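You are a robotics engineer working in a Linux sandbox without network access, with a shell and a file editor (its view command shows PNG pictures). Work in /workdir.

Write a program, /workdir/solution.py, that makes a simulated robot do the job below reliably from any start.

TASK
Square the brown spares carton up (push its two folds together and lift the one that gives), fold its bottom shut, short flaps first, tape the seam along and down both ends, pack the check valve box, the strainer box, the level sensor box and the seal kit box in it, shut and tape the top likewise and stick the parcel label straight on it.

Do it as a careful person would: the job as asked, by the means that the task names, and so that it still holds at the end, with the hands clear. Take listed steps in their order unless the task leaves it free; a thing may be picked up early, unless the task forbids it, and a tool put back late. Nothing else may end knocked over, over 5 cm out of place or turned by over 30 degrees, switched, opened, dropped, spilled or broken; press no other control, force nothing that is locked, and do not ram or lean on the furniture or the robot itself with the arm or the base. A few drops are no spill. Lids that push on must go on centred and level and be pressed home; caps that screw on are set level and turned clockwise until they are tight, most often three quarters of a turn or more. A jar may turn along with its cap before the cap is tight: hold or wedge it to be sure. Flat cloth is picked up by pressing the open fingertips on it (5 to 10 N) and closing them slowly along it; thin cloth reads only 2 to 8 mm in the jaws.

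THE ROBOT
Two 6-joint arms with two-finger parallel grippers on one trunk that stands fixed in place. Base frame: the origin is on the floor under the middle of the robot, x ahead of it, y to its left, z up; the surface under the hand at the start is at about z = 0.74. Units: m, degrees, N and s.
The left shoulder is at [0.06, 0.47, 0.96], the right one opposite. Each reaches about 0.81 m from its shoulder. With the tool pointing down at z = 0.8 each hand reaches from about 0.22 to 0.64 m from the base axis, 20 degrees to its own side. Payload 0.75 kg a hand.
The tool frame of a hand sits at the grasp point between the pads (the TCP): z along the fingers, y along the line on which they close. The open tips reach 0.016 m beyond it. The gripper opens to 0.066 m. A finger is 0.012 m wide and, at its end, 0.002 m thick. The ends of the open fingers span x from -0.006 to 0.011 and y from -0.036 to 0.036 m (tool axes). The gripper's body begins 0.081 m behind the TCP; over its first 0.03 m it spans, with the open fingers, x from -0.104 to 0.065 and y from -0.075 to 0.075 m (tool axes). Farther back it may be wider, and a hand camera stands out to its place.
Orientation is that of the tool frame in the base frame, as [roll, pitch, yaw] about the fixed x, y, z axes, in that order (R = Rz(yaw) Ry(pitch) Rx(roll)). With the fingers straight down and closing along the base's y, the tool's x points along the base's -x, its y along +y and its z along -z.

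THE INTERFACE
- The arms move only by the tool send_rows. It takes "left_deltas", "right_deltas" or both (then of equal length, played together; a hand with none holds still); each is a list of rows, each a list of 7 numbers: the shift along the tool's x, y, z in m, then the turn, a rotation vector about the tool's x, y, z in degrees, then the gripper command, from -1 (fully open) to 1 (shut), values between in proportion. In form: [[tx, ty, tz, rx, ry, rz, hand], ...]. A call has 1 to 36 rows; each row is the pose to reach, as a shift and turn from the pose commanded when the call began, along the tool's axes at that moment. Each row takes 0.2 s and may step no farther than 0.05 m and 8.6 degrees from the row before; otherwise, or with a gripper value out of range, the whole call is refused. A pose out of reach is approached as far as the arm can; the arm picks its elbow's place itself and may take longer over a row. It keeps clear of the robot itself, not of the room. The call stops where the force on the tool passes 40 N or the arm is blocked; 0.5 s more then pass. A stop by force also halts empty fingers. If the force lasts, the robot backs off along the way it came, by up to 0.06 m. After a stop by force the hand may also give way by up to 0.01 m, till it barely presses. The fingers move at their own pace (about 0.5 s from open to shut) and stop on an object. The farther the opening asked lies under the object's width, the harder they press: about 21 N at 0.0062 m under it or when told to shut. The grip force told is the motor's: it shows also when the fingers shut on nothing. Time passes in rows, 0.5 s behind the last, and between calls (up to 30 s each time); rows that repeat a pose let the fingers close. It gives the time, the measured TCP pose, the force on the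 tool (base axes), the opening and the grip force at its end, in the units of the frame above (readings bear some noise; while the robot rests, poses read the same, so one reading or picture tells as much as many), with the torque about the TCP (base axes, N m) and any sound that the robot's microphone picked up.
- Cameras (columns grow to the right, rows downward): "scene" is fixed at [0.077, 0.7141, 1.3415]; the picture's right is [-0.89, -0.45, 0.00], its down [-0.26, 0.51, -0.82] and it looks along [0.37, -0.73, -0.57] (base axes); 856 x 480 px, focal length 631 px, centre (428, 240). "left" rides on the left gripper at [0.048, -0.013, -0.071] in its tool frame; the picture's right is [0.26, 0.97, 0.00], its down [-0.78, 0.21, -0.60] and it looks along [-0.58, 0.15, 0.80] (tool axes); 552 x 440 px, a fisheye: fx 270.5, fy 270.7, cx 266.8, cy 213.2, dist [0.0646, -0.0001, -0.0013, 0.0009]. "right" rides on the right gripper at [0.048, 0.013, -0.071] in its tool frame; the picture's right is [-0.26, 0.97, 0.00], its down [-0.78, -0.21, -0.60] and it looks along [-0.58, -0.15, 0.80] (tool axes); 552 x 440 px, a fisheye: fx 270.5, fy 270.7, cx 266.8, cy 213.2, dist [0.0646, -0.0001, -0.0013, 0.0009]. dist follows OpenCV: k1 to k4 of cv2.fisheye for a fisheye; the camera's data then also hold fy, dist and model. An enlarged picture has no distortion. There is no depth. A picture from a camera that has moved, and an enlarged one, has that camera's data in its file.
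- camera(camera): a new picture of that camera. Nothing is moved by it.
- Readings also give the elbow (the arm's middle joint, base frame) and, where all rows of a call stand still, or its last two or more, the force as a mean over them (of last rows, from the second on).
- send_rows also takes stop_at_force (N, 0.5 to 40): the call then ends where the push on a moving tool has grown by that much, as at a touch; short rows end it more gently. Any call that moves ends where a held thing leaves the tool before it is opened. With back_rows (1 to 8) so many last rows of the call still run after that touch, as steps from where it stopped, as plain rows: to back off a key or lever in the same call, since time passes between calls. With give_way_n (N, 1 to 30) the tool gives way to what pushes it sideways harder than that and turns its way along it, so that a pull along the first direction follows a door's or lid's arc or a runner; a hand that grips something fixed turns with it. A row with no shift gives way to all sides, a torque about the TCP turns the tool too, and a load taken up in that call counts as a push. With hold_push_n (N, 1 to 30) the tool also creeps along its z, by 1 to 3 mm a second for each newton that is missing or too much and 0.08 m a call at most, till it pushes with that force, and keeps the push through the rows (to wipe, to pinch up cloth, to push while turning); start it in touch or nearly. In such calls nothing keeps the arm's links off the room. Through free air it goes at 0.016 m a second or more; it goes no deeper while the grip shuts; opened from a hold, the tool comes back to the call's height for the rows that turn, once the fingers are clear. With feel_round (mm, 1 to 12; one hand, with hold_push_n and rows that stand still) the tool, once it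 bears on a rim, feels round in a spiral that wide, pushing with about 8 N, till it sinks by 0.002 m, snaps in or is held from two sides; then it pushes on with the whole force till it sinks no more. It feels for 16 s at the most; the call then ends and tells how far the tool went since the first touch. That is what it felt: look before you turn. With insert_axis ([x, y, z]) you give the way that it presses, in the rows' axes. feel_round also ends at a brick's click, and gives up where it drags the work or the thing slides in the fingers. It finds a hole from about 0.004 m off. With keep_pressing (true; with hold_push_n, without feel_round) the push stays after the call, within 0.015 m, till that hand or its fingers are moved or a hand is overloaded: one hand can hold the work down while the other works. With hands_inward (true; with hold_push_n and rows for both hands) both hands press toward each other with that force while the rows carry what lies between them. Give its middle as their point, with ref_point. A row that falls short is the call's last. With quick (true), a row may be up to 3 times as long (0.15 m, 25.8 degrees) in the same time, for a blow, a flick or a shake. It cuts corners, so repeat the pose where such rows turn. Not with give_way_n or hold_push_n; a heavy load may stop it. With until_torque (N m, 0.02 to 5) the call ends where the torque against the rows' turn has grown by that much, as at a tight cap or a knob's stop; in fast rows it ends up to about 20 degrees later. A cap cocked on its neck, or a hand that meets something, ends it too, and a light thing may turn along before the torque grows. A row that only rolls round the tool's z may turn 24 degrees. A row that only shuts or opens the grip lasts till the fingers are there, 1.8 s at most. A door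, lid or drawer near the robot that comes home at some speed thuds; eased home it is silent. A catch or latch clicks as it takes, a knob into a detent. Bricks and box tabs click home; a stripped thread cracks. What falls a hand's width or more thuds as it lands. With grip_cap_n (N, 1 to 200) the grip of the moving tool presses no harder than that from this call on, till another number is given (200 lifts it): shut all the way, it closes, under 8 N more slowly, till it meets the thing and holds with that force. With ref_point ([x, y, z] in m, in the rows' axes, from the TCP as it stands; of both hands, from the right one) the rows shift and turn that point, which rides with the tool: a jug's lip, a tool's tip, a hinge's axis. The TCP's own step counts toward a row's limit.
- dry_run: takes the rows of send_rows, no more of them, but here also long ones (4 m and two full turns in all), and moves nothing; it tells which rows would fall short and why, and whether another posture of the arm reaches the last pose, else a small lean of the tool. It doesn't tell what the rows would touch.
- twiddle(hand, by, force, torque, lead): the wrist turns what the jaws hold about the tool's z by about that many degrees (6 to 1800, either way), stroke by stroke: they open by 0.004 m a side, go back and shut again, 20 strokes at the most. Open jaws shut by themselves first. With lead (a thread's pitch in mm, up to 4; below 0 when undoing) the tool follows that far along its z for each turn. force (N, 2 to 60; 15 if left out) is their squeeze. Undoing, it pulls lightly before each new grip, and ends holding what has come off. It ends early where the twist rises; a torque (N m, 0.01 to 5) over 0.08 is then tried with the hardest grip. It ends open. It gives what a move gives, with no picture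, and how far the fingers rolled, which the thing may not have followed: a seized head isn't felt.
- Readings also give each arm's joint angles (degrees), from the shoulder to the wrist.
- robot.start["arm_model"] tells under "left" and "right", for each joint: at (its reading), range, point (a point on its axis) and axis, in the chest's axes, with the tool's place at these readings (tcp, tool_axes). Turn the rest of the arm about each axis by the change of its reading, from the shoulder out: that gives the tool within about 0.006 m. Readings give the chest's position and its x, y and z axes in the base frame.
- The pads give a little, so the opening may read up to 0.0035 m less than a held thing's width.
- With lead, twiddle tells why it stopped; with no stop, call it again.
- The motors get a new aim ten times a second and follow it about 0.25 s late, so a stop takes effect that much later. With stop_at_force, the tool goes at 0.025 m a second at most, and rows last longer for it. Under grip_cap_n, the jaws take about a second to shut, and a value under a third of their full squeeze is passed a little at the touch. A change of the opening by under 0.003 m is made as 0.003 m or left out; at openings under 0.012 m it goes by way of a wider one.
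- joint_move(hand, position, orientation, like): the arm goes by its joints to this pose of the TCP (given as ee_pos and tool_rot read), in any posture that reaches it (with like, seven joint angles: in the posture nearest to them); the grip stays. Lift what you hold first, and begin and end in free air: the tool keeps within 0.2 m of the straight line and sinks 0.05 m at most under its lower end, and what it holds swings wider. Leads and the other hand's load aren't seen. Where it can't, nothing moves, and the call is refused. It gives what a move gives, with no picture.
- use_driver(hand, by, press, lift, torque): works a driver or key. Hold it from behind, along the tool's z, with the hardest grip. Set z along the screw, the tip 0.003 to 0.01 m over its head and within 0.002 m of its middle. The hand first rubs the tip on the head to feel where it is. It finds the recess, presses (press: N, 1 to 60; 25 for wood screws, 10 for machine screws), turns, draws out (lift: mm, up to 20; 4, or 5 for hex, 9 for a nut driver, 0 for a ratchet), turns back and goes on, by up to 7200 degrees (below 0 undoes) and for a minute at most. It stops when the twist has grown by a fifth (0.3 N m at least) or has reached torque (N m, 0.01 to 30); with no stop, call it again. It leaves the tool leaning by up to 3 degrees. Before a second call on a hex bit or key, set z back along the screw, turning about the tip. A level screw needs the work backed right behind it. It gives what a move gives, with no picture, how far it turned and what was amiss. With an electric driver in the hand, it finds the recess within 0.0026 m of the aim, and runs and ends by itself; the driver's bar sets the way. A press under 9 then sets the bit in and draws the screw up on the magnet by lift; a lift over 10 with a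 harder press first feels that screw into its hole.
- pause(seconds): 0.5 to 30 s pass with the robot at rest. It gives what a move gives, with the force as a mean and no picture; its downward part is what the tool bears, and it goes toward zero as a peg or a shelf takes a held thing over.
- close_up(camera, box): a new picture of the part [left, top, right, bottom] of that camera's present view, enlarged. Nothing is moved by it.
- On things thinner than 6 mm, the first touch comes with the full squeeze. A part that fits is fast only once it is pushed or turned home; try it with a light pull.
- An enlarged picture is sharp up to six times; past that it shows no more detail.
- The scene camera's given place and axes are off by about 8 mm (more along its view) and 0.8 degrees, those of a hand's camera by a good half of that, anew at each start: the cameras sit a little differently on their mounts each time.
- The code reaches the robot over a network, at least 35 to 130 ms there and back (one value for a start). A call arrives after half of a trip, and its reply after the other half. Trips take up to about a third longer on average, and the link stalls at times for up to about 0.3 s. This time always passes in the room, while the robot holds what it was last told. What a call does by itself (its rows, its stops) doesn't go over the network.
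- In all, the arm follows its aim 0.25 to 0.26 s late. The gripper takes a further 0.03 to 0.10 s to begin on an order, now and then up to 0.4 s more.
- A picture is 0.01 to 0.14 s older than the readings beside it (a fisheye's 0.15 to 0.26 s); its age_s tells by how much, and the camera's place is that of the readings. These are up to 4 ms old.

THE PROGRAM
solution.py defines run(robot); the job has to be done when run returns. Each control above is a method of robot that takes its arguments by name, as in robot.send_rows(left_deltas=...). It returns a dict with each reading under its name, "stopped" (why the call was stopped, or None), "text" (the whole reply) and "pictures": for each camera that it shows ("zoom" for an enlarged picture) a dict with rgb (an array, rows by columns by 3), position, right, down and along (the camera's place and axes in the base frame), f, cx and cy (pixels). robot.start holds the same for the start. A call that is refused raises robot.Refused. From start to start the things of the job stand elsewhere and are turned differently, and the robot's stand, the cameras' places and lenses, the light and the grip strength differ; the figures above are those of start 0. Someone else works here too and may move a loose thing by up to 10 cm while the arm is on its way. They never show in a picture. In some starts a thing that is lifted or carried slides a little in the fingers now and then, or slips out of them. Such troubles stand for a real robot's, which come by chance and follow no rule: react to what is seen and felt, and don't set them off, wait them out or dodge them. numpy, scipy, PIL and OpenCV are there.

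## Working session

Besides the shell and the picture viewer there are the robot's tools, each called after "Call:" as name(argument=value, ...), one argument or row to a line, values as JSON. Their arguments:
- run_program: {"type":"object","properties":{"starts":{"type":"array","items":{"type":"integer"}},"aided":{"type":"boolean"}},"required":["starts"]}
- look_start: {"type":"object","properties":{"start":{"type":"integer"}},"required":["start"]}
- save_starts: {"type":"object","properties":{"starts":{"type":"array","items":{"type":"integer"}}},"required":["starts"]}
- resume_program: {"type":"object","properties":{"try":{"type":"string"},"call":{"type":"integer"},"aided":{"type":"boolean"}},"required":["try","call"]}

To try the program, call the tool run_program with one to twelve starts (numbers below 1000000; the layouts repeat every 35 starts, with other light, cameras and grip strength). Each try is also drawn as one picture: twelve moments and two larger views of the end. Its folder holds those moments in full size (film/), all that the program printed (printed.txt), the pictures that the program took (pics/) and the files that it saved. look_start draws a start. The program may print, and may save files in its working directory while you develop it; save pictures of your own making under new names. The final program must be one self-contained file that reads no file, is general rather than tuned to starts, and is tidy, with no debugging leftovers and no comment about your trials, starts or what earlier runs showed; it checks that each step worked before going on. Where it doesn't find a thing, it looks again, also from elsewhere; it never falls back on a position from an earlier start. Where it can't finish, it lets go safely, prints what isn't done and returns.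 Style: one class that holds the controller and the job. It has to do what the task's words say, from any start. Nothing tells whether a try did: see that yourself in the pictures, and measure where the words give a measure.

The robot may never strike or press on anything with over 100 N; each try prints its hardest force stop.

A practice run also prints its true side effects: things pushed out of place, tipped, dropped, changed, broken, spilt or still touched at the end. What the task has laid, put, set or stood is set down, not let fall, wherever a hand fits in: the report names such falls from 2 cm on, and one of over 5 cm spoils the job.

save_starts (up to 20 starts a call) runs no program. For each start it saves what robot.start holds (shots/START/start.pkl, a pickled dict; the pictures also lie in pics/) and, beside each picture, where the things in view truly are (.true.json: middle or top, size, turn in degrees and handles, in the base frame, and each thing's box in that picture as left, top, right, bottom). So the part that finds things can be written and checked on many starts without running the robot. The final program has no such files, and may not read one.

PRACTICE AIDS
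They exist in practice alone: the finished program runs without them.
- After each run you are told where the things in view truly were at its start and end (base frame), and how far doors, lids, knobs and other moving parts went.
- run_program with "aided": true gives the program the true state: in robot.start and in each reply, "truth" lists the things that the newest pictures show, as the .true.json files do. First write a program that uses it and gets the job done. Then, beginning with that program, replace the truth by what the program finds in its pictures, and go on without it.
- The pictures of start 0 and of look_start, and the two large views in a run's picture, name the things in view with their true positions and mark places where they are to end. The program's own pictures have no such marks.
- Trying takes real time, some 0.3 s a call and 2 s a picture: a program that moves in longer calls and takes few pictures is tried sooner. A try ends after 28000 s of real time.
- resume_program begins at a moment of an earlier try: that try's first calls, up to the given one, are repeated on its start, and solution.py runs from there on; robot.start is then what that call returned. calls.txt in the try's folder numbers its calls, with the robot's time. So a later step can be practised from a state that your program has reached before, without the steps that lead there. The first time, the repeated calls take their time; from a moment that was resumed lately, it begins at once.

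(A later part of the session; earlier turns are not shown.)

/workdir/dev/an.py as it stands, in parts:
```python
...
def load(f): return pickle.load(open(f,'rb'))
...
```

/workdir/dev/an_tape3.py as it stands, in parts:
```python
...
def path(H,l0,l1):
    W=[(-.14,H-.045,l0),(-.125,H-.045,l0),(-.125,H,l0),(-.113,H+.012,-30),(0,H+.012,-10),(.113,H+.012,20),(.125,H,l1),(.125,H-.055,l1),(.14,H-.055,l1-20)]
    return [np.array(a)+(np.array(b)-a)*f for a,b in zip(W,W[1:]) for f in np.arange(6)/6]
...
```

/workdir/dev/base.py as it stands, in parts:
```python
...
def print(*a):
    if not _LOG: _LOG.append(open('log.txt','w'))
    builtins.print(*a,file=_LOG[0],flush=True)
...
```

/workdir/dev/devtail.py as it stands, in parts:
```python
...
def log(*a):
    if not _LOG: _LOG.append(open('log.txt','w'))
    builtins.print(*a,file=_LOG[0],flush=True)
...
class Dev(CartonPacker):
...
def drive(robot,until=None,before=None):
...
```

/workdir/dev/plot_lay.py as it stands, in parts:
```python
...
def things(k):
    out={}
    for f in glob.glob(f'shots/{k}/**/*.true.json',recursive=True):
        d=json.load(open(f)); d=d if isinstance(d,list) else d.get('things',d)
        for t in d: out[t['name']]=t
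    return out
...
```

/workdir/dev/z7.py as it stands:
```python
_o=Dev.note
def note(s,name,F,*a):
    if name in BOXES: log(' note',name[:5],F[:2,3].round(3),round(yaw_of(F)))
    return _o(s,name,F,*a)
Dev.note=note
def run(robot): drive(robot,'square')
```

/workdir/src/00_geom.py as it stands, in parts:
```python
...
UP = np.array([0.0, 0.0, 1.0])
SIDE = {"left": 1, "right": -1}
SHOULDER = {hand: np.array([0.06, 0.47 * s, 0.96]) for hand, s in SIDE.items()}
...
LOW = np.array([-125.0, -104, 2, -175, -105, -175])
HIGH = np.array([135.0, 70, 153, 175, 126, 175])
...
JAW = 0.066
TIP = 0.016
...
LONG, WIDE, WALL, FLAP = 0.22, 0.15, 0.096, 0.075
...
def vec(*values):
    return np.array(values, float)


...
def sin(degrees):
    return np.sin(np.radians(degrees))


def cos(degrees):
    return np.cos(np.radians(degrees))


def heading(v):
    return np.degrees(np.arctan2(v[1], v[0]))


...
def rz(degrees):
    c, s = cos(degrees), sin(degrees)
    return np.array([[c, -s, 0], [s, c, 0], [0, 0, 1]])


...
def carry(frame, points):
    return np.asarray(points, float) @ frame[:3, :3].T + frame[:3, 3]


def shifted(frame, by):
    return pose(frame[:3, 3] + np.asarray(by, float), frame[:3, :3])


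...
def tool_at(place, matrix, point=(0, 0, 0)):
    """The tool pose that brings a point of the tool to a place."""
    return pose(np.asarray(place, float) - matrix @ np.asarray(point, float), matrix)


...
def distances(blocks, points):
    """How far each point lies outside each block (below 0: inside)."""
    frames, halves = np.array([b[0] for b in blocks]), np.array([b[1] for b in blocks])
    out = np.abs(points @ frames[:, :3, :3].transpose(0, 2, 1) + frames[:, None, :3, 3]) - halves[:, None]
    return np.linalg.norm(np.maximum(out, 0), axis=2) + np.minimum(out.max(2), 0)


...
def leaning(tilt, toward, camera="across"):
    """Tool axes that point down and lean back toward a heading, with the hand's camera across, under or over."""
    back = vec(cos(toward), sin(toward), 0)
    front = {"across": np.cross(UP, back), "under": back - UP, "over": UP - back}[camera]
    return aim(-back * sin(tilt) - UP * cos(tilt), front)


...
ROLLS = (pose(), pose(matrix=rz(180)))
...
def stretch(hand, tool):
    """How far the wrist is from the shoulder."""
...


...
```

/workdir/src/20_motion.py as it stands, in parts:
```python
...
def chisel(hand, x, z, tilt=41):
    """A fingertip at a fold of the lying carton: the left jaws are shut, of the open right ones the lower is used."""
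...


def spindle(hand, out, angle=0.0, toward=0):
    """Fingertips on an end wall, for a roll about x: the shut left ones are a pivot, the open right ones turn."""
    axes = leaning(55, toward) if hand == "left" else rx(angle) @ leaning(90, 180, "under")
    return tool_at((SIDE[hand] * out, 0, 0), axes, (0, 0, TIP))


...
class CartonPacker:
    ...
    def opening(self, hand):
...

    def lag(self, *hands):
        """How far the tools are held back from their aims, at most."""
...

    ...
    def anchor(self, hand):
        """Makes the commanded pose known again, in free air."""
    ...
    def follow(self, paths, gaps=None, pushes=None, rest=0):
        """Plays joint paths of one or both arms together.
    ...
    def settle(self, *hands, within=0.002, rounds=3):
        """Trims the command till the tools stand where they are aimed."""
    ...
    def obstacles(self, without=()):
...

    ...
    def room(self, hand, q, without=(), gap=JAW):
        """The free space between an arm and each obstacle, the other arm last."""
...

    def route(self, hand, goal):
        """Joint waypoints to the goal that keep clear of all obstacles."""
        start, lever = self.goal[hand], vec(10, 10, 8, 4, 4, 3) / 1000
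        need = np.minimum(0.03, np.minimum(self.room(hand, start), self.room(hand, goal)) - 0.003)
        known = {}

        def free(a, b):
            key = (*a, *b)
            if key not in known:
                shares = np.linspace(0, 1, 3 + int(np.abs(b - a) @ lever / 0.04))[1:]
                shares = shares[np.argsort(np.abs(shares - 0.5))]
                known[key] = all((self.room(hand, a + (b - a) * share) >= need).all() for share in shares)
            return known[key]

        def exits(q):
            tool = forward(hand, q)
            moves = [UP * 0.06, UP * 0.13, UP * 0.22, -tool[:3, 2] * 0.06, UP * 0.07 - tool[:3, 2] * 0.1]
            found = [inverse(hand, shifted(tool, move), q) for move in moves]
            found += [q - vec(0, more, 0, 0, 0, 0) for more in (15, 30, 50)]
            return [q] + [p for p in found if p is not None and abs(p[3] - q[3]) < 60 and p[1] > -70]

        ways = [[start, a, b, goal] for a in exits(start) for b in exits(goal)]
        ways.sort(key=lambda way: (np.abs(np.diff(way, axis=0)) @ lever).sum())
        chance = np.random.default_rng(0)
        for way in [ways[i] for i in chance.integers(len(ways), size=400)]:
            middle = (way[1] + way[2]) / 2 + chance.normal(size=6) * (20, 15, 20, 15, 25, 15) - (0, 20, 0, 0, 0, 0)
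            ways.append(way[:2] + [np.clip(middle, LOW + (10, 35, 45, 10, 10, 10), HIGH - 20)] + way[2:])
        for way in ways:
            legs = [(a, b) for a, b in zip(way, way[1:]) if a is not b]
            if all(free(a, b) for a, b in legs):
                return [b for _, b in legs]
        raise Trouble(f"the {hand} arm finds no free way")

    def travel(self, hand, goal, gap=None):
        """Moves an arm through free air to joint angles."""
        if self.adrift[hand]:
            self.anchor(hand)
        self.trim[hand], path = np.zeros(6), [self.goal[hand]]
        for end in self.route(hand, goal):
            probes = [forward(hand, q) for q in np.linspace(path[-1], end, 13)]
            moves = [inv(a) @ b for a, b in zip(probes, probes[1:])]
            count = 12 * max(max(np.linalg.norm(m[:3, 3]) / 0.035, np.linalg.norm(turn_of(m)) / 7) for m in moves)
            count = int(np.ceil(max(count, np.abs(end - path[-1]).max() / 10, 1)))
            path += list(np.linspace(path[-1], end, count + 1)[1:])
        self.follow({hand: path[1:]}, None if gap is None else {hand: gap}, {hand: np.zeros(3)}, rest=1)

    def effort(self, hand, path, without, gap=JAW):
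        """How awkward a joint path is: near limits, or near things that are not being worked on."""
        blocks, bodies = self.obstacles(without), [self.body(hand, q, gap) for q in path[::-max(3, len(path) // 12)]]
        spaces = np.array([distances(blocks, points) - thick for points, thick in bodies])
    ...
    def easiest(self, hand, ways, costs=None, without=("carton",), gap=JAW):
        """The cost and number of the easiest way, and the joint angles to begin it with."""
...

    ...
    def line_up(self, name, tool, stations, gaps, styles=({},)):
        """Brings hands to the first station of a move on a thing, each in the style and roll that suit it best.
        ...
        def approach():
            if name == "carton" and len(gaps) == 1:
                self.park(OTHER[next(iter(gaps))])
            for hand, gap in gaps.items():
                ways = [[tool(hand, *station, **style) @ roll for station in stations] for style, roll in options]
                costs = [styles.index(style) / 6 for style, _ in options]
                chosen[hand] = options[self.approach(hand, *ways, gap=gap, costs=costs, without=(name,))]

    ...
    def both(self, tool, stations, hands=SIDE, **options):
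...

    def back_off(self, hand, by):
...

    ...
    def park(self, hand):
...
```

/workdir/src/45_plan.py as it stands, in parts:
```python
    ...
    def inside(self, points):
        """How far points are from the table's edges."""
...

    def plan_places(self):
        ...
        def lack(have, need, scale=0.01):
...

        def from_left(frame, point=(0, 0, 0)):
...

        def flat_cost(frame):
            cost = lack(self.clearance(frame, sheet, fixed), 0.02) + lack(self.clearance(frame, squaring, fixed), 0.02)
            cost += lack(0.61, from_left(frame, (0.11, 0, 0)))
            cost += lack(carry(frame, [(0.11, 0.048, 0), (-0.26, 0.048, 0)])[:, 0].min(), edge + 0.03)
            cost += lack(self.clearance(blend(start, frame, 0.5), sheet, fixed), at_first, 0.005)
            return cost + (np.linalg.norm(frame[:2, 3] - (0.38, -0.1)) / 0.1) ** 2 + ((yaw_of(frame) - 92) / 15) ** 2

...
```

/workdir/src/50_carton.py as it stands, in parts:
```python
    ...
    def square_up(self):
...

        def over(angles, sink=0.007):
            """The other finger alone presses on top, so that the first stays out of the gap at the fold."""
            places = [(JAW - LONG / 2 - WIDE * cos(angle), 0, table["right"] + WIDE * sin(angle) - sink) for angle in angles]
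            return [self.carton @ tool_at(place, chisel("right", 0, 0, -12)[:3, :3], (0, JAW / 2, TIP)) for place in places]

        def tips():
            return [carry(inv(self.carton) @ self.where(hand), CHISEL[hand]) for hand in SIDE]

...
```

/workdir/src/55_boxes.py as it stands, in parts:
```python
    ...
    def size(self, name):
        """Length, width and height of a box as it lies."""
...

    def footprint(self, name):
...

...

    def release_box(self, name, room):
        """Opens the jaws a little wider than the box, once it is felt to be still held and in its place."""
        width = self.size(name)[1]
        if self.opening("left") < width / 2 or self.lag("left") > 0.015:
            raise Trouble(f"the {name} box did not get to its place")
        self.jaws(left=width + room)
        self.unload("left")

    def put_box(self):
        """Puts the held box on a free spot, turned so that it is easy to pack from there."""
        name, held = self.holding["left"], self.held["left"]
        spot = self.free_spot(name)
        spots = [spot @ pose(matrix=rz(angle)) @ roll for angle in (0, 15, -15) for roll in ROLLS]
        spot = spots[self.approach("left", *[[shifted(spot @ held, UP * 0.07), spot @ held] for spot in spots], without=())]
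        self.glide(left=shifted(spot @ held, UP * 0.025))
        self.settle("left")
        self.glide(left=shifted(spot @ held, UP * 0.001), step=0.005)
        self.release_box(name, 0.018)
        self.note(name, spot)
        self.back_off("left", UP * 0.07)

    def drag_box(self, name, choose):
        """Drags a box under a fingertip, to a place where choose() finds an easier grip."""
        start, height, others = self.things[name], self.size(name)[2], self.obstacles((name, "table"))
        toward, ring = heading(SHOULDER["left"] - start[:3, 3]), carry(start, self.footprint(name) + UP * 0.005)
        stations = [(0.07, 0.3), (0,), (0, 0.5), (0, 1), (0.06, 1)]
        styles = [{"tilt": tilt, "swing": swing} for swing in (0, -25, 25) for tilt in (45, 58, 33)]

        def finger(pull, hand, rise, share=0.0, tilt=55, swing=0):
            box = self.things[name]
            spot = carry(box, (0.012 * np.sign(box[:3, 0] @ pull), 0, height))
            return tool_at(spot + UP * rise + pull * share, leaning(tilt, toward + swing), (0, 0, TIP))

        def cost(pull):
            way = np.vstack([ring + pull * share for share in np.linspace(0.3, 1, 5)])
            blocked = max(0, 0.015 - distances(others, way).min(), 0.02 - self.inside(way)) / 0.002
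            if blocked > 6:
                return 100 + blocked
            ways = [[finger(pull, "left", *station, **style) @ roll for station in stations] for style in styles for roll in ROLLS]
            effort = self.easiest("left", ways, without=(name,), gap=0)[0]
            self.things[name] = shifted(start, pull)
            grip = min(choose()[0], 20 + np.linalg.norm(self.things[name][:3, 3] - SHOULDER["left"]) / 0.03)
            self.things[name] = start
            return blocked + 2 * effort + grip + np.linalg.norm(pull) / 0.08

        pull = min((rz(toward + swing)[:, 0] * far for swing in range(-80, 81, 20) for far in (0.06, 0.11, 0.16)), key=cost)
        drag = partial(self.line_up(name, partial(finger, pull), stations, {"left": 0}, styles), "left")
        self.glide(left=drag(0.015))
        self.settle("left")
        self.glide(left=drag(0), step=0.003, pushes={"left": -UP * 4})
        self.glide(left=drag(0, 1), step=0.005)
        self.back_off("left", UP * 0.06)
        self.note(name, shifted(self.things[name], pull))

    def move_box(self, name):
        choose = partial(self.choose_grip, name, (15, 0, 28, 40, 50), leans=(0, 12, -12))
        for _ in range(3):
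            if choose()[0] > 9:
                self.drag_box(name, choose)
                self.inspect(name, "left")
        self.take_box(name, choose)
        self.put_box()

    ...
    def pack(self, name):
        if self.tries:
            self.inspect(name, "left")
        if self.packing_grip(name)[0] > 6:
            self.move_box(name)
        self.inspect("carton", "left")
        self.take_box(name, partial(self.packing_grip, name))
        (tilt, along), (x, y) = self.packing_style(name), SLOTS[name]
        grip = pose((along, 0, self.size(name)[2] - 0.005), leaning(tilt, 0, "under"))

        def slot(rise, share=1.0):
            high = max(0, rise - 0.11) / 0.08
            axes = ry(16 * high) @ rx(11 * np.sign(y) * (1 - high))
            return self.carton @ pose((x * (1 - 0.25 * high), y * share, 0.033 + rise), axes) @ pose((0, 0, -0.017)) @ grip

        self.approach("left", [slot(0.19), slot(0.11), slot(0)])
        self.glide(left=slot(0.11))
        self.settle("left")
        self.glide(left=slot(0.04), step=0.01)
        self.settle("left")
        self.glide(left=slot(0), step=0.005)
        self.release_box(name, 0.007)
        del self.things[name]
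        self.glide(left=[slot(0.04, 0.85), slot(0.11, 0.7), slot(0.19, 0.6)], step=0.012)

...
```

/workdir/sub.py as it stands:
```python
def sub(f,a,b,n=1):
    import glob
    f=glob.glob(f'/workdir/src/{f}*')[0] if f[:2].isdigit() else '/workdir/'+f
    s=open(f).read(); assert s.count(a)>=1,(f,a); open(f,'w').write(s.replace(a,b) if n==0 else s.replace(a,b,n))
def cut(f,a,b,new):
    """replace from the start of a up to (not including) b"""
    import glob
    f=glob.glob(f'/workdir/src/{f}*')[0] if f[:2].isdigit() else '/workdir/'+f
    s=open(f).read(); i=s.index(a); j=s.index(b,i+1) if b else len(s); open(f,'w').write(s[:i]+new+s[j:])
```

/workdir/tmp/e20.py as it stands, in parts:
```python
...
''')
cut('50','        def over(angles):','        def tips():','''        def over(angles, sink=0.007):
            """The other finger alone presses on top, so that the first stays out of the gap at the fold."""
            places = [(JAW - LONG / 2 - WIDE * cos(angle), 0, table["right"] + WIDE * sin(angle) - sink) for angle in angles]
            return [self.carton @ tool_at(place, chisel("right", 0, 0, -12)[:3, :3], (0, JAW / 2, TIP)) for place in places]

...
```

```bash
cd /workdir && cat > tmp/e23.py <<'EOF'
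from sub import *
cut('55','    def drag_box(self, name, choose):','    def move_box(self, name):','''    def drag_box(self, name, choose):
        """Drags a box under a fingertip of either hand, to a place where choose() finds an easier grip."""
        start, height, others = self.things[name], self.size(name)[2], self.obstacles((name, "table"))
        toward, ring = {hand: heading(SHOULDER[hand] - start[:3, 3]) for hand in SIDE}, carry(start, self.footprint(name))
        stations = [(0.07, 0.3), (0,), (0, 0.5), (0, 1), (0.06, 1)]
        styles = [{"tilt": tilt, "swing": swing} for swing in (0, -25, 25) for tilt in (45, 58, 33)]

        def finger(pull, hand, rise, share=0.0, tilt=55, swing=0):
            box = self.things[name]
            spot = carry(box, (0.012 * np.sign(box[:3, 0] @ pull), 0, height))
            return tool_at(spot + UP * rise + pull * share, leaning(tilt, toward[hand] + swing), (0, 0, TIP))

        def drawback(pull):
            way = np.vstack([ring + pull * share for share in np.linspace(0.3, 1, 5)])
            blocked = max(0, 0.015 - distances(others, way).min(), 0.02 - self.inside(way)) / 0.002
            if blocked > 6:
                return 100 + blocked
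            self.things[name] = shifted(start, pull)
            grip = min(choose()[0], 20 + np.linalg.norm(self.things[name][:3, 3] - SHOULDER["left"]) / 0.03)
            self.things[name] = start
            return blocked + grip + np.linalg.norm(pull) / 0.08

        def effort(pull, hand):
            ways = [[finger(pull, hand, *station, **style) @ roll for station in stations]
                    for style in styles for roll in ROLLS]
            return 2 * self.easiest(hand, ways, without=(name,), gap=0)[0] - SIDE[hand]

        pulls = [rz(toward["left"] + swing)[:, 0] * far for swing in range(-80, 81, 20) for far in (0.06, 0.11, 0.16)]
        costs = [drawback(pull) for pull in pulls]
        options = [(costs[i] + effort(pulls[i], hand), pulls[i], hand) for i in np.argsort(costs)[:9] for hand in SIDE]
        _, pull, hand = min(options, key=lambda option: option[0])
        drag = self.line_up(name, partial(finger, pull), stations, {hand: 0}, styles)
        self.both(drag, [(0.015,)], [hand])
        self.settle(hand)
        self.both(drag, [(0,)], [hand], step=0.003, pushes={hand: -UP * 4})
        self.both(drag, [(0, 1)], [hand], step=0.005)
        self.back_off(hand, UP * 0.06)
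        self.note(name, shifted(self.things[name], pull))
        self.park("right")

''')
sub('20','''            if name == "carton" and len(gaps) == 1:''','''            if len(gaps) == 1:''')
EOF
PYTHONPATH=. python3 tmp/e23.py; grep -n "line_up" src/*.py | cut -c1-150
export OMP_NUM_THREADS=1; ./mk dev/z7.py; (time timeout 500 python3 dev/mock.py 33 2 11) 2>&1 & M=1 timeout 500 python3 dev/mock.py 16 18; wait; cat tmp/mock/log.txt tmp/mock1/log.txt
```

```text
src/20_motion.py:307:    def line_up(self, name, tool, stations, gaps, styles=({},)):
src/50_carton.py:18:        finger = self.line_up("carton", finger, stations, dict.fromkeys(spots, 0), styles)
src/50_carton.py:107:        tip = self.line_up("carton", tip, stations, {"left": 0, "right": JAW}, [{"toward": way} for way in (0, -20, 20)])
src/50_carton.py:141:        pinch = self.line_up("carton", pinch, stations, {"left": JAW}, [{"tilt": tilt} for tilt in (35, 42, 25)])
src/50_carton.py:175:            grip = self.line_up("carton", pinch, [(0.08,), *moving, (0.07, 1)], {hand: JAW}, styles)
src/50_carton.py:200:        finger = self.line_up("carton", finger, [(0, 0.02, 0.13), *bend[::3]], dict.fromkeys(SIDE, 0))
src/50_carton.py:221:        straddle = self.line_up("carton", straddle, [(0, 0.05), *bend[::4]], dict.fromkeys(SIDE, JAW))
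src/50_carton.py:245:        pinch = self.line_up("carton", pinch, [(0, 0.08), *folding[::3], *moving], dict.fromkeys(SIDE, 0.05), styles)
src/55_boxes.py:105:        drag = self.line_up(name, partial(finger, pull), stations, {hand: 0}, styles)
src/65_label.py:11:        pinch = self.line_up("label", pinch, way, {"left": 0.022}, [{"swing": swing} for swing in (0, -20, -40)])
33 ok t=274
16 ok t=285
2 ok t=271
18 ok t=226
11 ok t=224

real	0m18.790s
user	0m18.306s
sys	0m0.325s
START 33
 note check [0.283 0.07 ] -81
 note strai [0.357 0.275] -164
 note level [0.392 0.046] 81
 note seal  [ 0.564 -0.003] -124
 places [(0.4, -0.14, 81), (0.32, -0.08, 100), (0.36, -0.05, 100)] edge 0.22
 note check [0.48 0.28] -14
 note level [0.52 0.38] 179
 note seal  [0.417 0.06 ] -124
 note seal  [0.42 0.38] -154
START 2
 note check [0.332 0.113] 26
 note strai [0.499 0.136] 89
 note level [ 0.535 -0.015] 51
 note seal  [0.362 0.281] 95
 places [(0.38, -0.16, 112), (0.36, -0.06, 93), (0.36, -0.02, 100)] edge 0.27
 note check [0.48 0.28] 16
 note strai [0.52 0.38] 29
 note level [0.423 0.099] 51
 note level [0.46 0.18] 4
START 11
 note check [0.559 0.004] -131
 note strai [0.437 0.267] 85
 note level [0.447 0.163] 18
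 note seal  [0.355 0.248] 9
 places [(0.36, -0.05, 101), (0.38, -0.08, 93), (0.38, -0.03, 100)] edge 0.27
 note level [0.5  0.36] 26
 note check [0.486 0.147] -131
 note check [0.48 0.16] -176
START 16
 note check [0.354 0.087] -89
 note strai [0.355 0.201] -157
 note level [ 0.598 -0.027] -173
 note seal  [0.548 0.236] 24
 places [(0.37, -0.12, 84), (0.38, -0.08, 93), (0.36, -0.05, 100)] edge 0.22
 note strai [0.5  0.34] -156
 note check [0.44 0.22] -23
 note level [ 0.543 -0.004] -173
 note level [0.428 0.108] -173
 note level [0.6  0.38] -149
START 18
 note check [0.625 0.08 ] -113
 note strai [0.472 0.209] 97
 note level [0.381 0.194] -120
 note seal  [0.28  0.061] 90
 places [(0.33, -0.2, 90), (0.3, -0.18, 93), (0.3, -0.06, 100)] edge 0.22
 note seal  [0.5  0.34] 174
 note check [0.561 0.17 ] -113
 note check [0.6  0.38] 1
  square {r gun square_u: 0, l label square_u: 1}
```

```bash
cd /workdir && ./lg2 066_start68 | head -60; ls -d runs/066* 2>/dev/null || ls -d */066* | head; cat lg2; cat pm
```

```text
 [10] carto sur 25/6/5 err 30,9,2,-3
 [40] leafl sur 58/23/41 err -1,-1,0,0
 [40] label sur 68/22/4 err 2,2,-0,-0
 [40] gun sur 67/26/25 err 0,-1,0,0
 [40] check sur 71/25/17 err 0,-2,0,1
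 [40] strai sur 66/65/22 err 1,1,-1,-2
 [40] level sur 66/12/16 err -1,2,0,-2
 [40] seal  sur 33/8/4 err 3,1,-0,1
== survey tries 1 call 40 t 96 wall 98
 places [(0.4, -0.14, 81), (0.32, -0.08, 100), (0.36, -0.05, 100)] edge 0.22
 [42] check clo 74 mv -1,-0,-1 err -0,-2,-0,-0
 [45] check con 72 mv 0,1,0 err -0,-1,-1,0
 lag take_b 1
 lag releas 6
 [59] level clo 62 mv -1,-1,1 err -1,1,-2,-0
 [62] level con 43/42/16/5 mv -3,-0,0 err -4,1,-2,0
 lag take_b 1
 lag releas 1
 [72] seal  clo 36 mv -2,-1,-1 err 2,-0,-0,0
 [81] seal  ins 42 mv -3,-2,-2 err 1,0,1,-1
 [83] seal  clo 49 mv 1,1,0 err 2,1,-0,-0
 [92] seal  ins 2/46/8/11 mv -12,14,-5 err 1,-2,0,-1
 [94] seal  clo 51 mv 1,1,0 err 2,-0,-0,-0
 [97] seal  con 39 mv -0,0,-0 err 1,-0,-1,-1
 lag take_b 1
 STOP 101 put_box5 stopped in row 4 (left hand): the force on the tool passed its limit at 40 N (the readings are from after the 
 lag releas 20
 TROUBLE 106 the seal kit box did not get to its place ['open_tub2064', 'clear_bo1715', 'move_box1706']
 lag releas 20
 [118] carto ins 92 mv -0,-0,-0 err -2,1,2,0
 places [(0.4, -0.14, 81), (0.32, -0.08, 100), (0.36, -0.05, 100)] edge 0.22
 [120] check clo 76 mv -1,-1,1 err -1,-2,1,0
 [124] check con 64 mv 1,0,0 err -0,-2,1,0
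 lag take_b 1
 lag releas 2
 [136] seal  clo 0/0/0/0 NO
 [138] seal  ins 0/0/0/0 NO
 [140] seal  ins 0/0/0/0 NO
 [144] seal  ins 0/26/5/2 mv -289,-84,-26 err 1,3,-1,0
 [146] seal  ins 46 mv -1,-1,-0 err 1,2,-0,0
 [148] seal  clo 55 mv 0,-0,0 err 1,2,-1,0
 [153] seal  con 35 mv -1,-0,0 err 0,1,-2,0
 lag take_b 2
 lag releas 1
 [165] carto clo 85 mv 1,-0,0 err -1,1,-0,0
 [175] carto clo 84 mv -2,-7,-1 err -1,-0,-2,0
 [205] carto ins 89 mv -13,3,-1 err -1,3,4,1 form [93] w93 B./0/-0/0 T0/0/-0/-0
== square tries 2 call 205 t 396 wall 391
 [208] carto clo 30/33/14/5/39/19/18/22/14/30/5/2/0/4/0/2 mv 15,-55,-7 err 14,-53,-0,-6 form [76] w93 B0/0/-0/0 T./0/-0/.
 [212] carto ins 80 mv -0,0,-0 err -2,3,3,0 form [93] w93 B0/0/-0/0 T./0/-0/-0
 [226] carto ins 69 mv 2,0,0 err -2,2,2,0 form [2, -1, -1, 0] w88 B-1/0/-0/0 T1/./-0/-0
== stand tries 1 call 226 t 446 wall 440
 [230] carto clo 77 mv 0,-1,-0 err -2,1,-1,0 form [2, -1, -3, 0] w88 B-1/0/-0/0 T././-0/-0
 [245] carto ins 70 mv 0,3,0 err -1,1,0,0 form [3, -1, -1, 84] w88 B-0/0/89/87 T1/-0/-0/-0
== shortsb tries 1 call 245 t 509 wall 496
runs/066_start53
runs/066_start62
runs/066_start67
runs/066_start68
#!/bin/bash
# lg2 RUN [from-regex to-regex]: log without spy lines
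grep -v '^  <' /workdir/runs/$1/log.txt | sed -n "${2:+/$2/,/$3/}p" | sed 's/ T\.\/\.\/\.\/\.//; s/ B\.\/\.\/\.\/\.//' | cut -c1-${W:-150}
#!/usr/bin/env python3
# pm RUN cols scale n...  montage of the program's pictures by call number -> tmp/m.png
import sys,glob,os,cv2,numpy as np
def files(run):
    C=[int(l.split()[0]) for l in open(f'/workdir/runs/{run}/calls.txt') if l.split()[-1] in('camera','close_up') and l.split()[0].isdigit()]
    P=sorted((f for f in glob.glob(f'/workdir/runs/{run}/pics/*.png') if not os.path.basename(f).startswith('000')),key=lambda f:int(os.path.basename(f).split('_')[0]))
    return dict(zip(C[-len(P):],P))
if __name__=='__main__':
    run,cols,scale=sys.argv[1],int(sys.argv[2]),float(sys.argv[3]); F=files(run); ims=[]
    for a in sys.argv[4:]:
        if '_' in a: F=files(a); continue
        a=str(min(F,key=lambda n:abs(n-int(a)-.1))); im=cv2.imread(F[int(a)]); w=int(640*scale); h=int(w*.62); k=min(w/im.shape[1],h/im.shape[0]) if im.shape[1]>700 else w/im.shape[1]
        im=cv2.resize(im,None,fx=k,fy=k,interpolation=cv2.INTER_AREA); im=np.uint8(255*(im/255)**.75); cv2.putText(im,a,(3,16),0,.55,(0,255,255),2); ims.append(im)
    H=max(i.shape[0] for i in ims); W=max(i.shape[1] for i in ims); ims=[cv2.copyMakeBorder(i,0,H-i.shape[0],0,W-i.shape[1],0) for i in ims]; ims+=[ims[0]*0]*(-len(ims)%cols)
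    cv2.imwrite('/workdir/tmp/m.png',np.vstack([np.hstack(ims[i:i+cols]) for i in range(0,len(ims),cols)]))
```

```bash
cd /workdir && ls runs/066_start68; sed -n 95,122p runs/066_start68/calls.txt | cut -c1-260; cat runs/066_start68/printed.txt | tail -5 | cut -c1-400; grep -n "def strain" -A12 src/00_geom.py; grep -n "def stretch" -A8 src/00_geom.py
```

```text
calls.txt
film
film.png
log.txt
pics
printed.txt
r0010cart.pkl
r0040chec.pkl
r0040gun.pkl
r0040labe.pkl
r0040leaf.pkl
r0040leve.pkl
r0040seal.pkl
r0040stra.pkl
r0042chec.pkl
r0045chec.pkl
r0059leve.pkl
r0062leve.pkl
r0072seal.pkl
r0081seal.pkl
r0083seal.pkl
r0092seal.pkl
r0094seal.pkl
r0097seal.pkl
r0118cart.pkl
r0120chec.pkl
r0124chec.pkl
r0136seal.pkl
r0138seal.pkl
r0140seal.pkl
r0144seal.pkl
r0146seal.pkl
r0148seal.pkl
r0153seal.pkl
r0165cart.pkl
r0175cart.pkl
r0205cart.pkl
r0208cart.pkl
r0212cart.pkl
r0226cart.pkl
r0230cart.pkl
r0245cart.pkl
solution.py
state_shortsb.pkl
state_square.pkl
state_stand.pkl
state_survey.pkl
95 211.9 s send_rows
96 213.1 s send_rows
97 213.2 s camera
98 215.1 s send_rows
99 216.7 s send_rows
100 218.5 s send_rows
101 219.8 s send_rows
102 224.1 s send_rows
103 225.4 s send_rows
104 226.5 s send_rows
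105 227.5 s send_rows
106 229.3 s send_rows
107 231.1 s send_rows
108 232.3 s send_rows
109 233.9 s send_rows
110 234.8 s joint_move
111 235.8 s send_rows
112 237.2 s send_rows
113 238.2 s send_rows
114 240.1 s send_rows
115 244.9 s send_rows
116 245.0 s camera
117 247.6 s send_rows
118 247.7 s camera
119 252.0 s send_rows
120 252.1 s camera
121 253.8 s send_rows
122 254.8 s send_rows
Trouble: the seal kit box did not get to its place.
278:def strain(path):
279-    """How near a joint path comes to limits, to a straight elbow or to a straight wrist (0: not near)."""
280-    limit = np.minimum(path - LOW, HIGH - path).min()
281-    return (max(0, 12 - limit) / 6) ** 2 + (max(0, 60 - path[:, 2].min()) / 12) ** 2 + (
282-        max(0, 20 - np.abs(path[:, 4]).min()) / 10) ** 2
283-
284-
285-def weight_torques(hand, q, load=None):
286-    """Torque of the arm's own weight, and of a load (mass, place in the tool), on each joint."""
287-    tool, axes, places = links(hand, q)
288-    shoulder, elbow, wrist = places[1:4]
289-    masses = [(1, 0.80, shoulder + 0.65 * (elbow - shoulder)), (2, 0.32, elbow + 0.35 * (wrist - elbow)),
290-              (3, 0.41, elbow + 0.85 * (wrist - elbow)), (4, 0.12, carry(tool, (0, 0, -0.15))),
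228:def stretch(hand, tool):
229-    """How far the wrist is from the shoulder."""
230-    return np.linalg.norm(tool[:3, 3] - 0.2 * tool[:3, 2] - SHOULDER[hand])
231-
232-
233-def inverse(hand, tool, near=None, margin=3.0):
234-    """Joint angles for a tool pose (the wrist posture nearest to near), or None."""
235-    s = SIDE[hand]
236-    w = tool[:3, 3] - 0.2 * tool[:3, 2] - SHOULDER[hand]
```

```bash
cd /workdir && ./pm 066_start68 3 0.7 97 117 118 120 144 146
```

```text
(no output)
```

View /workdir/tmp/m.png

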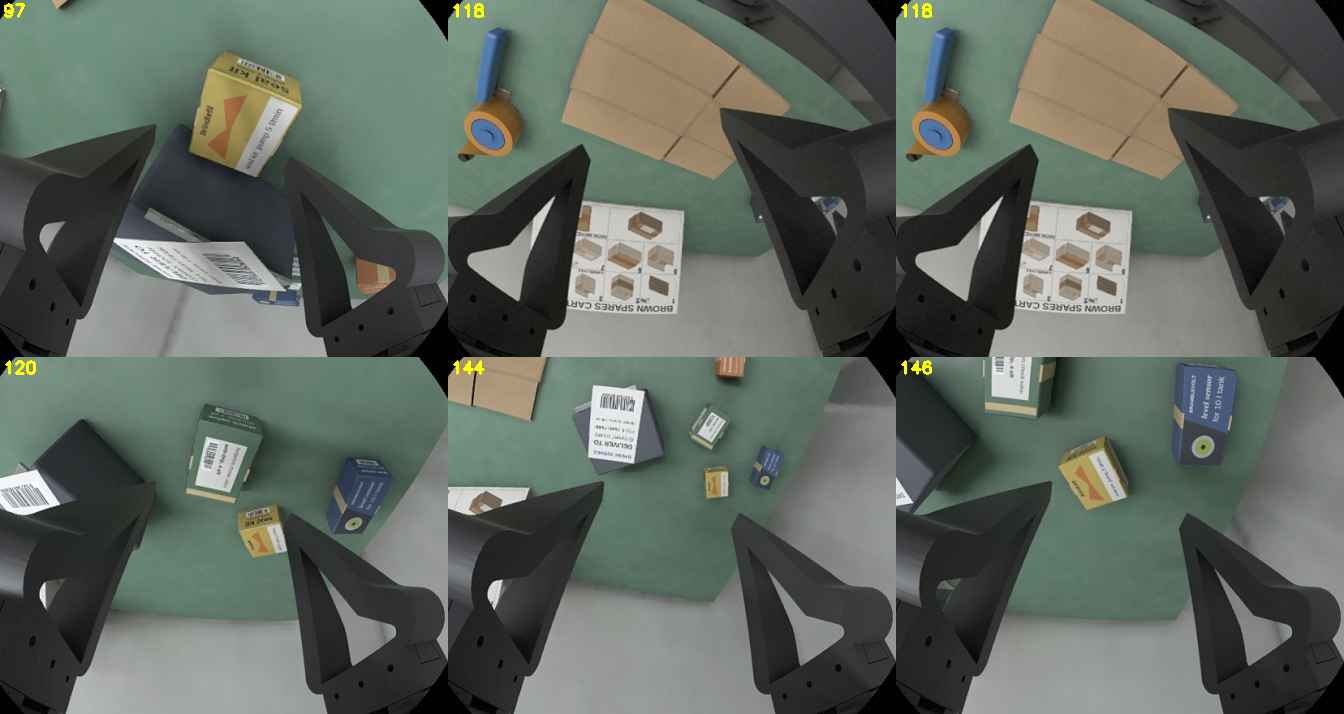

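```bash
cd /workdir && cat > tmp/e24.py <<'EOF'
from sub import *
cut('20','    def route(self, hand, goal):','        def exits(q):','''    def route(self, hand, goal):
        """Joint waypoints to the goal that keep clear of all obstacles, and if possible soon leave the near ones."""
        start, lever = self.goal[hand], vec(10, 10, 8, 4, 4, 3) / 1000
        ends, known = [(q, self.room(hand, q) - 0.003) for q in (start, goal)], {}

        def clear(q, gain):
            need = np.min([room + gain * max(0, np.abs(q - end) @ lever - 0.05) for end, room in ends], 0)
            return (self.room(hand, q) >= np.minimum(need, 0.03)).all()

        def free(a, b, gain):
            key = (*a, *b, gain)
            if key not in known:
                shares = np.linspace(0, 1, 3 + int(np.abs(b - a) @ lever / 0.04))[1:]
                known[key] = all(clear(a + (b - a) * share, gain) for share in shares[np.argsort(np.abs(shares - 0.5))])
            return known[key]

''')
sub('20','''        chance = np.random.default_rng(0)
        for way in [ways[i] for i in chance.integers(len(ways), size=400)]:
            middle = (way[1] + way[2]) / 2 + chance.normal(size=6) * (20, 15, 20, 15, 25, 15) - (0, 20, 0, 0, 0, 0)
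            ways.append(way[:2] + [np.clip(middle, LOW + (10, 35, 45, 10, 10, 10), HIGH - 20)] + way[2:])
        for way in ways:
            legs = [(a, b) for a, b in zip(way, way[1:]) if a is not b]
            if all(free(a, b) for a, b in legs):
''','''        chance, options = np.random.default_rng(0), [(way, gain) for gain in (0.2, 0) for way in ways]
        for way in [ways[i] for i in chance.integers(len(ways), size=400)]:
            middle = (way[1] + way[2]) / 2 + chance.normal(size=6) * (20, 15, 20, 15, 25, 15) - (0, 20, 0, 0, 0, 0)
            options.append((way[:2] + [np.clip(middle, LOW + (10, 35, 45, 10, 10, 10), HIGH - 20)] + way[2:], 0))
        for way, gain in options:
            legs = [(a, b) for a, b in zip(way, way[1:]) if a is not b]
            if all(free(a, b, gain) for a, b in legs):
''')
sub('20','''        self.follow({hand: path[1:]}, None if gap is None else {hand: gap}, {hand: np.zeros(3)}, rest=1)
''','''        self.follow({hand: path[1:]}, None if gap is None else {hand: gap}, {hand: np.zeros(3)}, rest=1)
        if self.adrift[hand]:
            self.anchor(hand)
            self.follow({hand: [goal]}, rest=1)
''')
sub('55','''    def release_box(self, name, room):
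        """Opens the jaws a little wider than the box, once it is felt to be still held and in its place."""
        width = self.size(name)[1]
        if self.opening("left") < width / 2 or self.lag("left") > 0.015:
''','''    def release_box(self, name, room, within):
        """Opens the jaws a little wider than the box, once it is felt to be still held and near its place."""
        width = self.size(name)[1]
        if self.opening("left") < width / 2 or self.lag("left") > within:
''')
sub('55','self.release_box(name, 0.018)\n        self.note(name, spot)\n','self.release_box(name, 0.018, within=0.04)\n        self.note(name, spot)\n')
sub('55','self.release_box(name, 0.007)','self.release_box(name, 0.007, within=0.015)')
EOF
PYTHONPATH=. python3 tmp/e24.py; time ./mockall "0 1 2 3 4 5 6 7 8 9 10 11 12 14 16 17" "18 19 20 21 22 23 24 25 26 27 28 29 30 31 33 34" | cut -c1-260
```

```text
0 ok t=1157
1 ok t=1113
2 ok t=1210
3 ok t=1119
4 ok t=1154
5 ok t=1165
6 ok t=1142
7 ok t=1135
8 ok t=1123
9 ok t=1141
10 ok t=1150
11 ok t=1174
12 ok t=1114
14 ok t=1150
16 ok t=1196
17 ok t=1141
18 ok t=1131
19 ok t=1148
20 ok t=1131
21 ok t=1135
22 ok t=1163
23 ok t=1117
24 ok t=1124
25 ok t=1129
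26 ok t=1129
27 ok t=1120
28 ok t=1150
29 ok t=1122
30 ok t=1088
31 ok t=1163
33 ok t=1177
Trouble: the right hand cannot work at [0.388 0.022 0.852].
34 FAILED Trouble('the right hand cannot work at [0.388 0.022 0.852]') ['attempt2201', 'let_go2331', 'attempt2197', 'open_tube2094', 'square_up1370', 'close_in1202', 'approach1366', 'approach982']

 0 places [(0.31, -0.12, 105), (0.34, -0.11, 86), (0.34, -0.0, 100)] edge 0.19 square {l stand slide_fl: -5} tapet {r stand tape_sea: -4} 
 1 places [(0.39, -0.07, 115), (0.38, -0.08, 93), (0.36, -0.05, 100)] edge 0.22 tapet {r stand tape_sea: -4} 
 2 places [(0.38, -0.16, 112), (0.36, -0.06, 93), (0.36, -0.02, 100)] edge 0.27 tapet {r stand tape_sea: -4} 
 3 places [(0.39, -0.03, 118), (0.38, -0.08, 93), (0.36, -0.05, 100)] edge 0.22 tapet {r stand tape_sea: -4} 
 4 places [(0.5, -0.11, 69), (0.36, -0.08, 93), (0.38, -0.03, 100)] edge 0.265 tapet {r stand tape_sea: -4} 
 5 places [(0.41, -0.1, 122), (0.38, -0.08, 93), (0.36, -0.05, 100)] edge 0.22 tapet {r stand tape_sea: -4} 
 6 places [(0.38, -0.12, 124), (0.38, -0.08, 93), (0.36, -0.05, 100)] edge 0.22 tapet {r stand tape_sea: -4} 
 7 places [(0.41, -0.07, 107), (0.38, -0.08, 93), (0.36, -0.05, 100)] edge 0.22 tapet {r stand tape_sea: -4} 
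 8 places [(0.45, -0.1, 75), (0.36, -0.09, 93), (0.36, -0.05, 100)] edge 0.22 tapet {r stand tape_sea: -4} 
 9 places [(0.38, -0.14, 79), (0.38, -0.08, 93), (0.36, -0.05, 100)] edge 0.22 tapet {r stand tape_sea: -4} 
 10 places [(0.41, -0.16, 93), (0.38, -0.08, 93), (0.36, -0.05, 100)] edge 0.22 tapet {r stand tape_sea: -4} 
 11 places [(0.36, -0.05, 101), (0.38, -0.08, 93), (0.38, -0.03, 100)] edge 0.27 tapet {r stand tape_sea: -4} 
 12 places [(0.44, -0.04, 98), (0.38, -0.08, 93), (0.36, -0.05, 100)] edge 0.22 tapet {r stand tape_sea: -4} 
 14 places [(0.42, -0.18, 92), (0.38, -0.09, 93), (0.36, -0.05, 100)] edge 0.22 tapet {r stand tape_sea: -4} 
 16 places [(0.37, -0.12, 84), (0.38, -0.08, 93), (0.36, -0.05, 100)] edge 0.22 tapet {r stand tape_sea: -4} 
 17 places [(0.44, -0.15, 84), (0.38, -0.08, 93), (0.36, -0.05, 100)] edge 0.22 tapet {r stand tape_sea: -4} 
 18 places [(0.33, -0.2, 90), (0.3, -0.18, 93), (0.3, -0.06, 100)] edge 0.22 square {r gun square_u: 0, l label square_u: 1} tapet {r stand tape_sea: -4} 
 19 places [(0.51, -0.12, 90), (0.41, -0.09, 93), (0.39, -0.03, 93)] edge 0.32 tapet {r stand tape_sea: -4} 
 20 places [(0.39, -0.1, 115), (0.38, -0.08, 93), (0.36, -0.05, 100)] edge 0.22 tapet {r stand tape_sea: -4} 
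 21 places [(0.49, -0.06, 89), (0.33, -0.05, 93), (0.36, -0.0, 100)] edge 0.22 splay {r strain look_at: 5} tapet {l strain fold_lon: 6, r stand tape_sea: -4} 
 22 places [(0.44, -0.17, 91), (0.38, -0.09, 93), (0.36, -0.05, 100)] edge 0.22 tapet {r stand tape_sea: -4} 
 23 places [(0.4, -0.04, 116), (0.38, -0.08, 93), (0.36, -0.05, 100)] edge 0.22 tapet {r stand tape_sea: -4} 
 24 places [(0.42, -0.08, 91), (0.42, -0.08, 91), (0.36, -0.05, 100)] edge 0.22 square {r strain square_u: 5} tapet {r stand tape_sea: -4} 
 25 places [(0.37, -0.15, 105), (0.38, -0.08, 93), (0.36, -0.05, 100)] edge 0.22 tapet {r stand tape_sea: -4} 
 26 places [(0.37, -0.13, 109), (0.38, -0.08, 93), (0.36, -0.05, 100)] edge 0.22 tapet {r stand tape_sea: -4} 
 27 places [(0.45, -0.12, 75), (0.33, -0.11, 93), (0.34, -0.02, 100)] edge 0.21 tapet {r stand tape_sea: -4} 
 28 places [(0.38, -0.12, 114), (0.38, -0.08, 93), (0.36, -0.05, 100)] edge 0.22 tapet {r stand tape_sea: -4} 
 29 places [(0.46, -0.06, 111), (0.38, -0.08, 93), (0.36, -0.05, 100)] edge 0.22 tapet {r stand tape_sea: -4} 
 30 places [(0.46, -0.02, 90), (0.38, -0.08, 93), (0.36, -0.05, 100)] edge 0.22 tapet {r stand tape_sea: -4} 
 31 places [(0.41, -0.18, 90), (0.36, -0.08, 93), (0.36, -0.05, 100)] edge 0.22 tapet {r stand tape_sea: -4} 
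 33 places [(0.4, -0.14, 81), (0.32, -0.08, 100), (0.36, -0.05, 100)] edge 0.22 tapet {r stand tape_sea: -4} 
 34 places [(0.47, -0.07, 79), (0.39, -0.02, 93), (0.38, -0.0, 100)] edge 0.27 
real	3m8.182s
user	5m46.159s
sys	0m8.378s
```

```bash
cd /workdir && cat > tmp/e25.py <<'EOF'
from sub import *
sub('20','''def spindle(hand''','''def heel(angle, rise=0.0):
    """The other finger of the right hand alone on top of the lying tube, whose end walls stand at an angle."""
    place = (JAW - LONG / 2 - WIDE * cos(angle), 0, WIDE * sin(angle) - 0.007 + rise)
    return tool_at(place, chisel("right", 0, 0, -12)[:3, :3], (0, JAW / 2, TIP))


def spindle(hand''')
cut('50','        def over(angles','        def tips():','''        def over(angles):
            return [self.carton @ heel(angle, table["right"]) for angle in angles]

''')
sub('45','''            cost += lack(0.61, from_left(frame, (0.11, 0, 0)))
''','''            cost += lack(0.61, from_left(frame, (0.11, 0, 0))) + lack(0.56, stretch("right", frame @ heel(140)))
''')
EOF
PYTHONPATH=. python3 tmp/e25.py; cat > dev/z7.py <<'EOF'
_o=Dev.easiest
def easiest(s,hand,*a,**k):
    r=_o(s,hand,*a,**k); f=sys._getframe(1)
    while f and f.f_code.co_name not in('slide_flat','square_up'): f=f.f_back
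    if f and sys._getframe(2).f_code.co_name!='look_at': log(' ',f.f_code.co_name,hand,round(r[0],1),r[1], round(stretch('right',s.flat_place@heel(140)),3))
    return r
Dev.easiest=easiest
def run(robot): drive(robot,'square')
EOF
export OMP_NUM_THREADS=1; ./mk dev/z7.py; timeout 500 python3 dev/mock.py 34 0 24 & M=1 timeout 500 python3 dev/mock.py 21 19 4 ; wait; cat tmp/mock/log.txt tmp/mock1/log.txt | tr '\n' ' ' | sed 's/START/\n/g; s/  */ /g'
```

```text
21 ok t=218
34 ok t=240
19 ok t=212
0 ok t=238
4 ok t=232
24 ok t=236

 34 places [(0.47, -0.07, 79), (0.36, -0.06, 100), (0.38, -0.0, 100)] edge 0.27 slide_flat left 1.5 1 0.571 slide_flat left 1.5 1 0.571 slide_flat right 1.7 1 0.571 square_up left 0.6 0 0.571 square_up right 0.9 0 0.571 square {r gun square_u: -7} 
 0 places [(0.31, -0.12, 105), (0.34, -0.11, 86), (0.34, -0.0, 100)] edge 0.19 slide_flat left 1.8 10 0.537 slide_flat left 2.2 0 0.537 slide_flat right 1.7 1 0.537 square_up left 0.3 0 0.537 square_up right 0.2 0 0.537 square {l stand slide_fl: -5} 
 24 places [(0.42, -0.08, 91), (0.38, -0.09, 93), (0.36, -0.05, 100)] edge 0.22 slide_flat left 1.4 0 0.561 slide_flat left 1.4 0 0.561 slide_flat right 1.6 1 0.561 square_up left 0.3 0 0.561 square_up right 0.3 0 0.561 
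 21 places [(0.49, -0.06, 89), (0.3, -0.05, 93), (0.36, -0.0, 100)] edge 0.22 slide_flat left 1.8 0 0.563 slide_flat left 1.8 0 0.563 slide_flat right 1.6 1 0.563 square_up left 0.3 0 0.563 square_up right 0.4 0 0.563 
 19 places [(0.51, -0.12, 90), (0.41, -0.11, 93), (0.39, -0.03, 93)] edge 0.32 slide_flat left 2.2 6 0.566 slide_flat left 2.7 6 0.566 slide_flat right 1.6 1 0.566 square_up left 0.1 0 0.566 square_up right 0.5 0 0.566 
 4 places [(0.5, -0.11, 69), (0.34, -0.08, 93), (0.38, -0.03, 100)] edge 0.265 slide_flat left 6.5 2 0.557 slide_flat right 1.9 5 0.557 slide_flat left 1.7 0 0.557 slide_flat left 1.7 0 0.557 slide_flat right 1.7 5 0.557 square_up left 0.3 0 0.557 square_up right 0.2 0 0.557 
```

```bash
cd /workdir && python3 -c "
import json
G=json.load(open('tmp/guns.json'))
for k in ('34','18','0'):
  print(k,{n[:6]:(t['centre'][:2],t['yaw']) if n!='edge' else t for n,t in G.get(k,{}).items()})"; grep -h -o '"name": "[a-z ]*\(gun\|label\|leaflet\)", "centre": [^]]*], "size": [^]]*], "yaw": [-0-9.]*' shots/34/pics/*scene.true.json; grep -n "def hand_points" -A16 src/00_geom.py; grep -n "def note" -A16 src/35_find.py; grep -n "def gun_shape" -A14 src/10_vision.py
```

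```text
34 {'blue t': ([0.47, -0.457], -6.0), 'carton': ([0.737, -0.144], -95.0), 'parcel': ([0.627, 0.192], -89.0), 'check ': ([0.329, 0.354], 109.0), 'strain': ([0.361, 0.238], -35.0), 'level ': ([0.487, 0.119], -102.0), 'seal k': ([0.394, 0.162], 8.0), 'edge': 0.27}
18 {'blue t': ([0.504, -0.525], 8.0), 'carton': ([0.821, -0.217], -83.0), 'parcel': ([0.454, 0.062], -117.0), 'check ': ([0.625, 0.08], -113.0), 'strain': ([0.472, 0.209], 97.0), 'level ': ([0.381, 0.194], -120.0), 'seal k': ([0.28, 0.061], 90.0), 'edge': 0.22}
0 {'blue t': ([0.444, -0.491], 32.0), 'carton': ([0.731, -0.167], -93.0), 'parcel': ([0.538, 0.152], -55.0), 'check ': ([0.313, 0.17], 12.0), 'strain': ([0.3, 0.299], 171.0), 'level ': ([0.412, 0.125], 141.0), 'seal k': ([0.465, -0.036], 97.0), 'edge': 0.19}
"name": "parcel label", "centre": [0.627, 0.192, 0.815], "size": [0.076, 0.114, 0.0], "yaw": -89.0
308:def hand_points(opening=JAW):
309-    """Outermost points of the gripper in the tool frame."""
310-    points = []
311-    for s in (-1, 1):
312-        points += [(x, s * (opening / 2 + 0.002), 0.016) for x in (-0.006, 0.008)]
313-        points += [(x, s * (opening / 2 + y), -0.058) for x in (-0.031, 0.028) for y in (0.006, 0.028)]
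314-        points += [(x, s * (opening / 2 + y), -0.02) for x in (-0.018, 0.018) for y in (0.003, 0.014)]
315-        points += [(x, s * y, z) for x in (-0.025, 0.025) for y, z in ((0.075, -0.078), (0.075, -0.105), (0.045, -0.078))]
316-        points += [(x, s * 0.025, z) for x in (0.04, 0.072) for z in (-0.066, -0.095)]
317-        points += [(x, s * 0.022, z) for x in (-0.115, -0.06) for z in (-0.088, -0.135)]
318-        points += [(x, s * 0.035, z) for x in (-0.035, 0.035) for z in (-0.15, -0.22)]
319-    return np.array(points)
320-
321-
47:    def note(self, name, frame, form=None):
48-        """Notes where a thing is, and the room that it takes. A form is a shape followed by its values."""
49-        self.things[name], self.forms[name] = frame, form or self.forms[name]
50-        corners = np.vstack([carry(own, CORNERS * half) for own, half, _ in built(self.forms[name])])
51-        self.blocks[name] = [block(frame @ own, low, high)
52-                             for own, low, high in BULK.get(name, [(pose(), corners.min(0), corners.max(0))])]
53-
54-    def expect_carton(self, frame, form, mishaps=()):
55-        """Notes how the carton should be after a step, and the other forms that it may have taken."""
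56-        self.note("carton", frame, form)
57-        self.mishaps["carton"] = list(mishaps)
58-
59-    def judge(self, name, guess, form, views):
60-        """Fits a thing to the pictures from a guess (x, y, yaw). Gives how well they agree, its frame and its form."""
61-        (shape, *values), (_, height, step) = form, MODELS[name]
62-
63-        def parts(x, y, yaw, rise, *values):
313:def gun_shape(up=1):
314-    hub = pose((0.037, 0.0095 * up, 0))
315-    return [part("handle", (-153, -9.5, -16), (-34, 9.5, 16), pose((0, -0.017 * up, 0))),
316-            *disc("tape", 52.5, -24, 24, hub), *disc("blue", 37, 24, 24.5, hub)]
317-
318-
319-def upturned_gun_shape():
320-    """On this side a plate covers most of the roll."""
321-    nose = pose((0.072, -0.024, 0), rz(41))
322-    plate = [part("steel", (0, 0, 23), (length, width, 26), nose) for length, width in ((110, 10), (86, 23), (60, 40))]
323-    return placed(pose(UP * -0.002, ry(-4)), [*gun_shape(-1), part("steel", (-37, -23, 23), (72, 38, 26)), *plate])
324-
325-
326-def label_shape():
327-    return [part("white", (-57, -38, 0), (57, 38, 0.2))]
```

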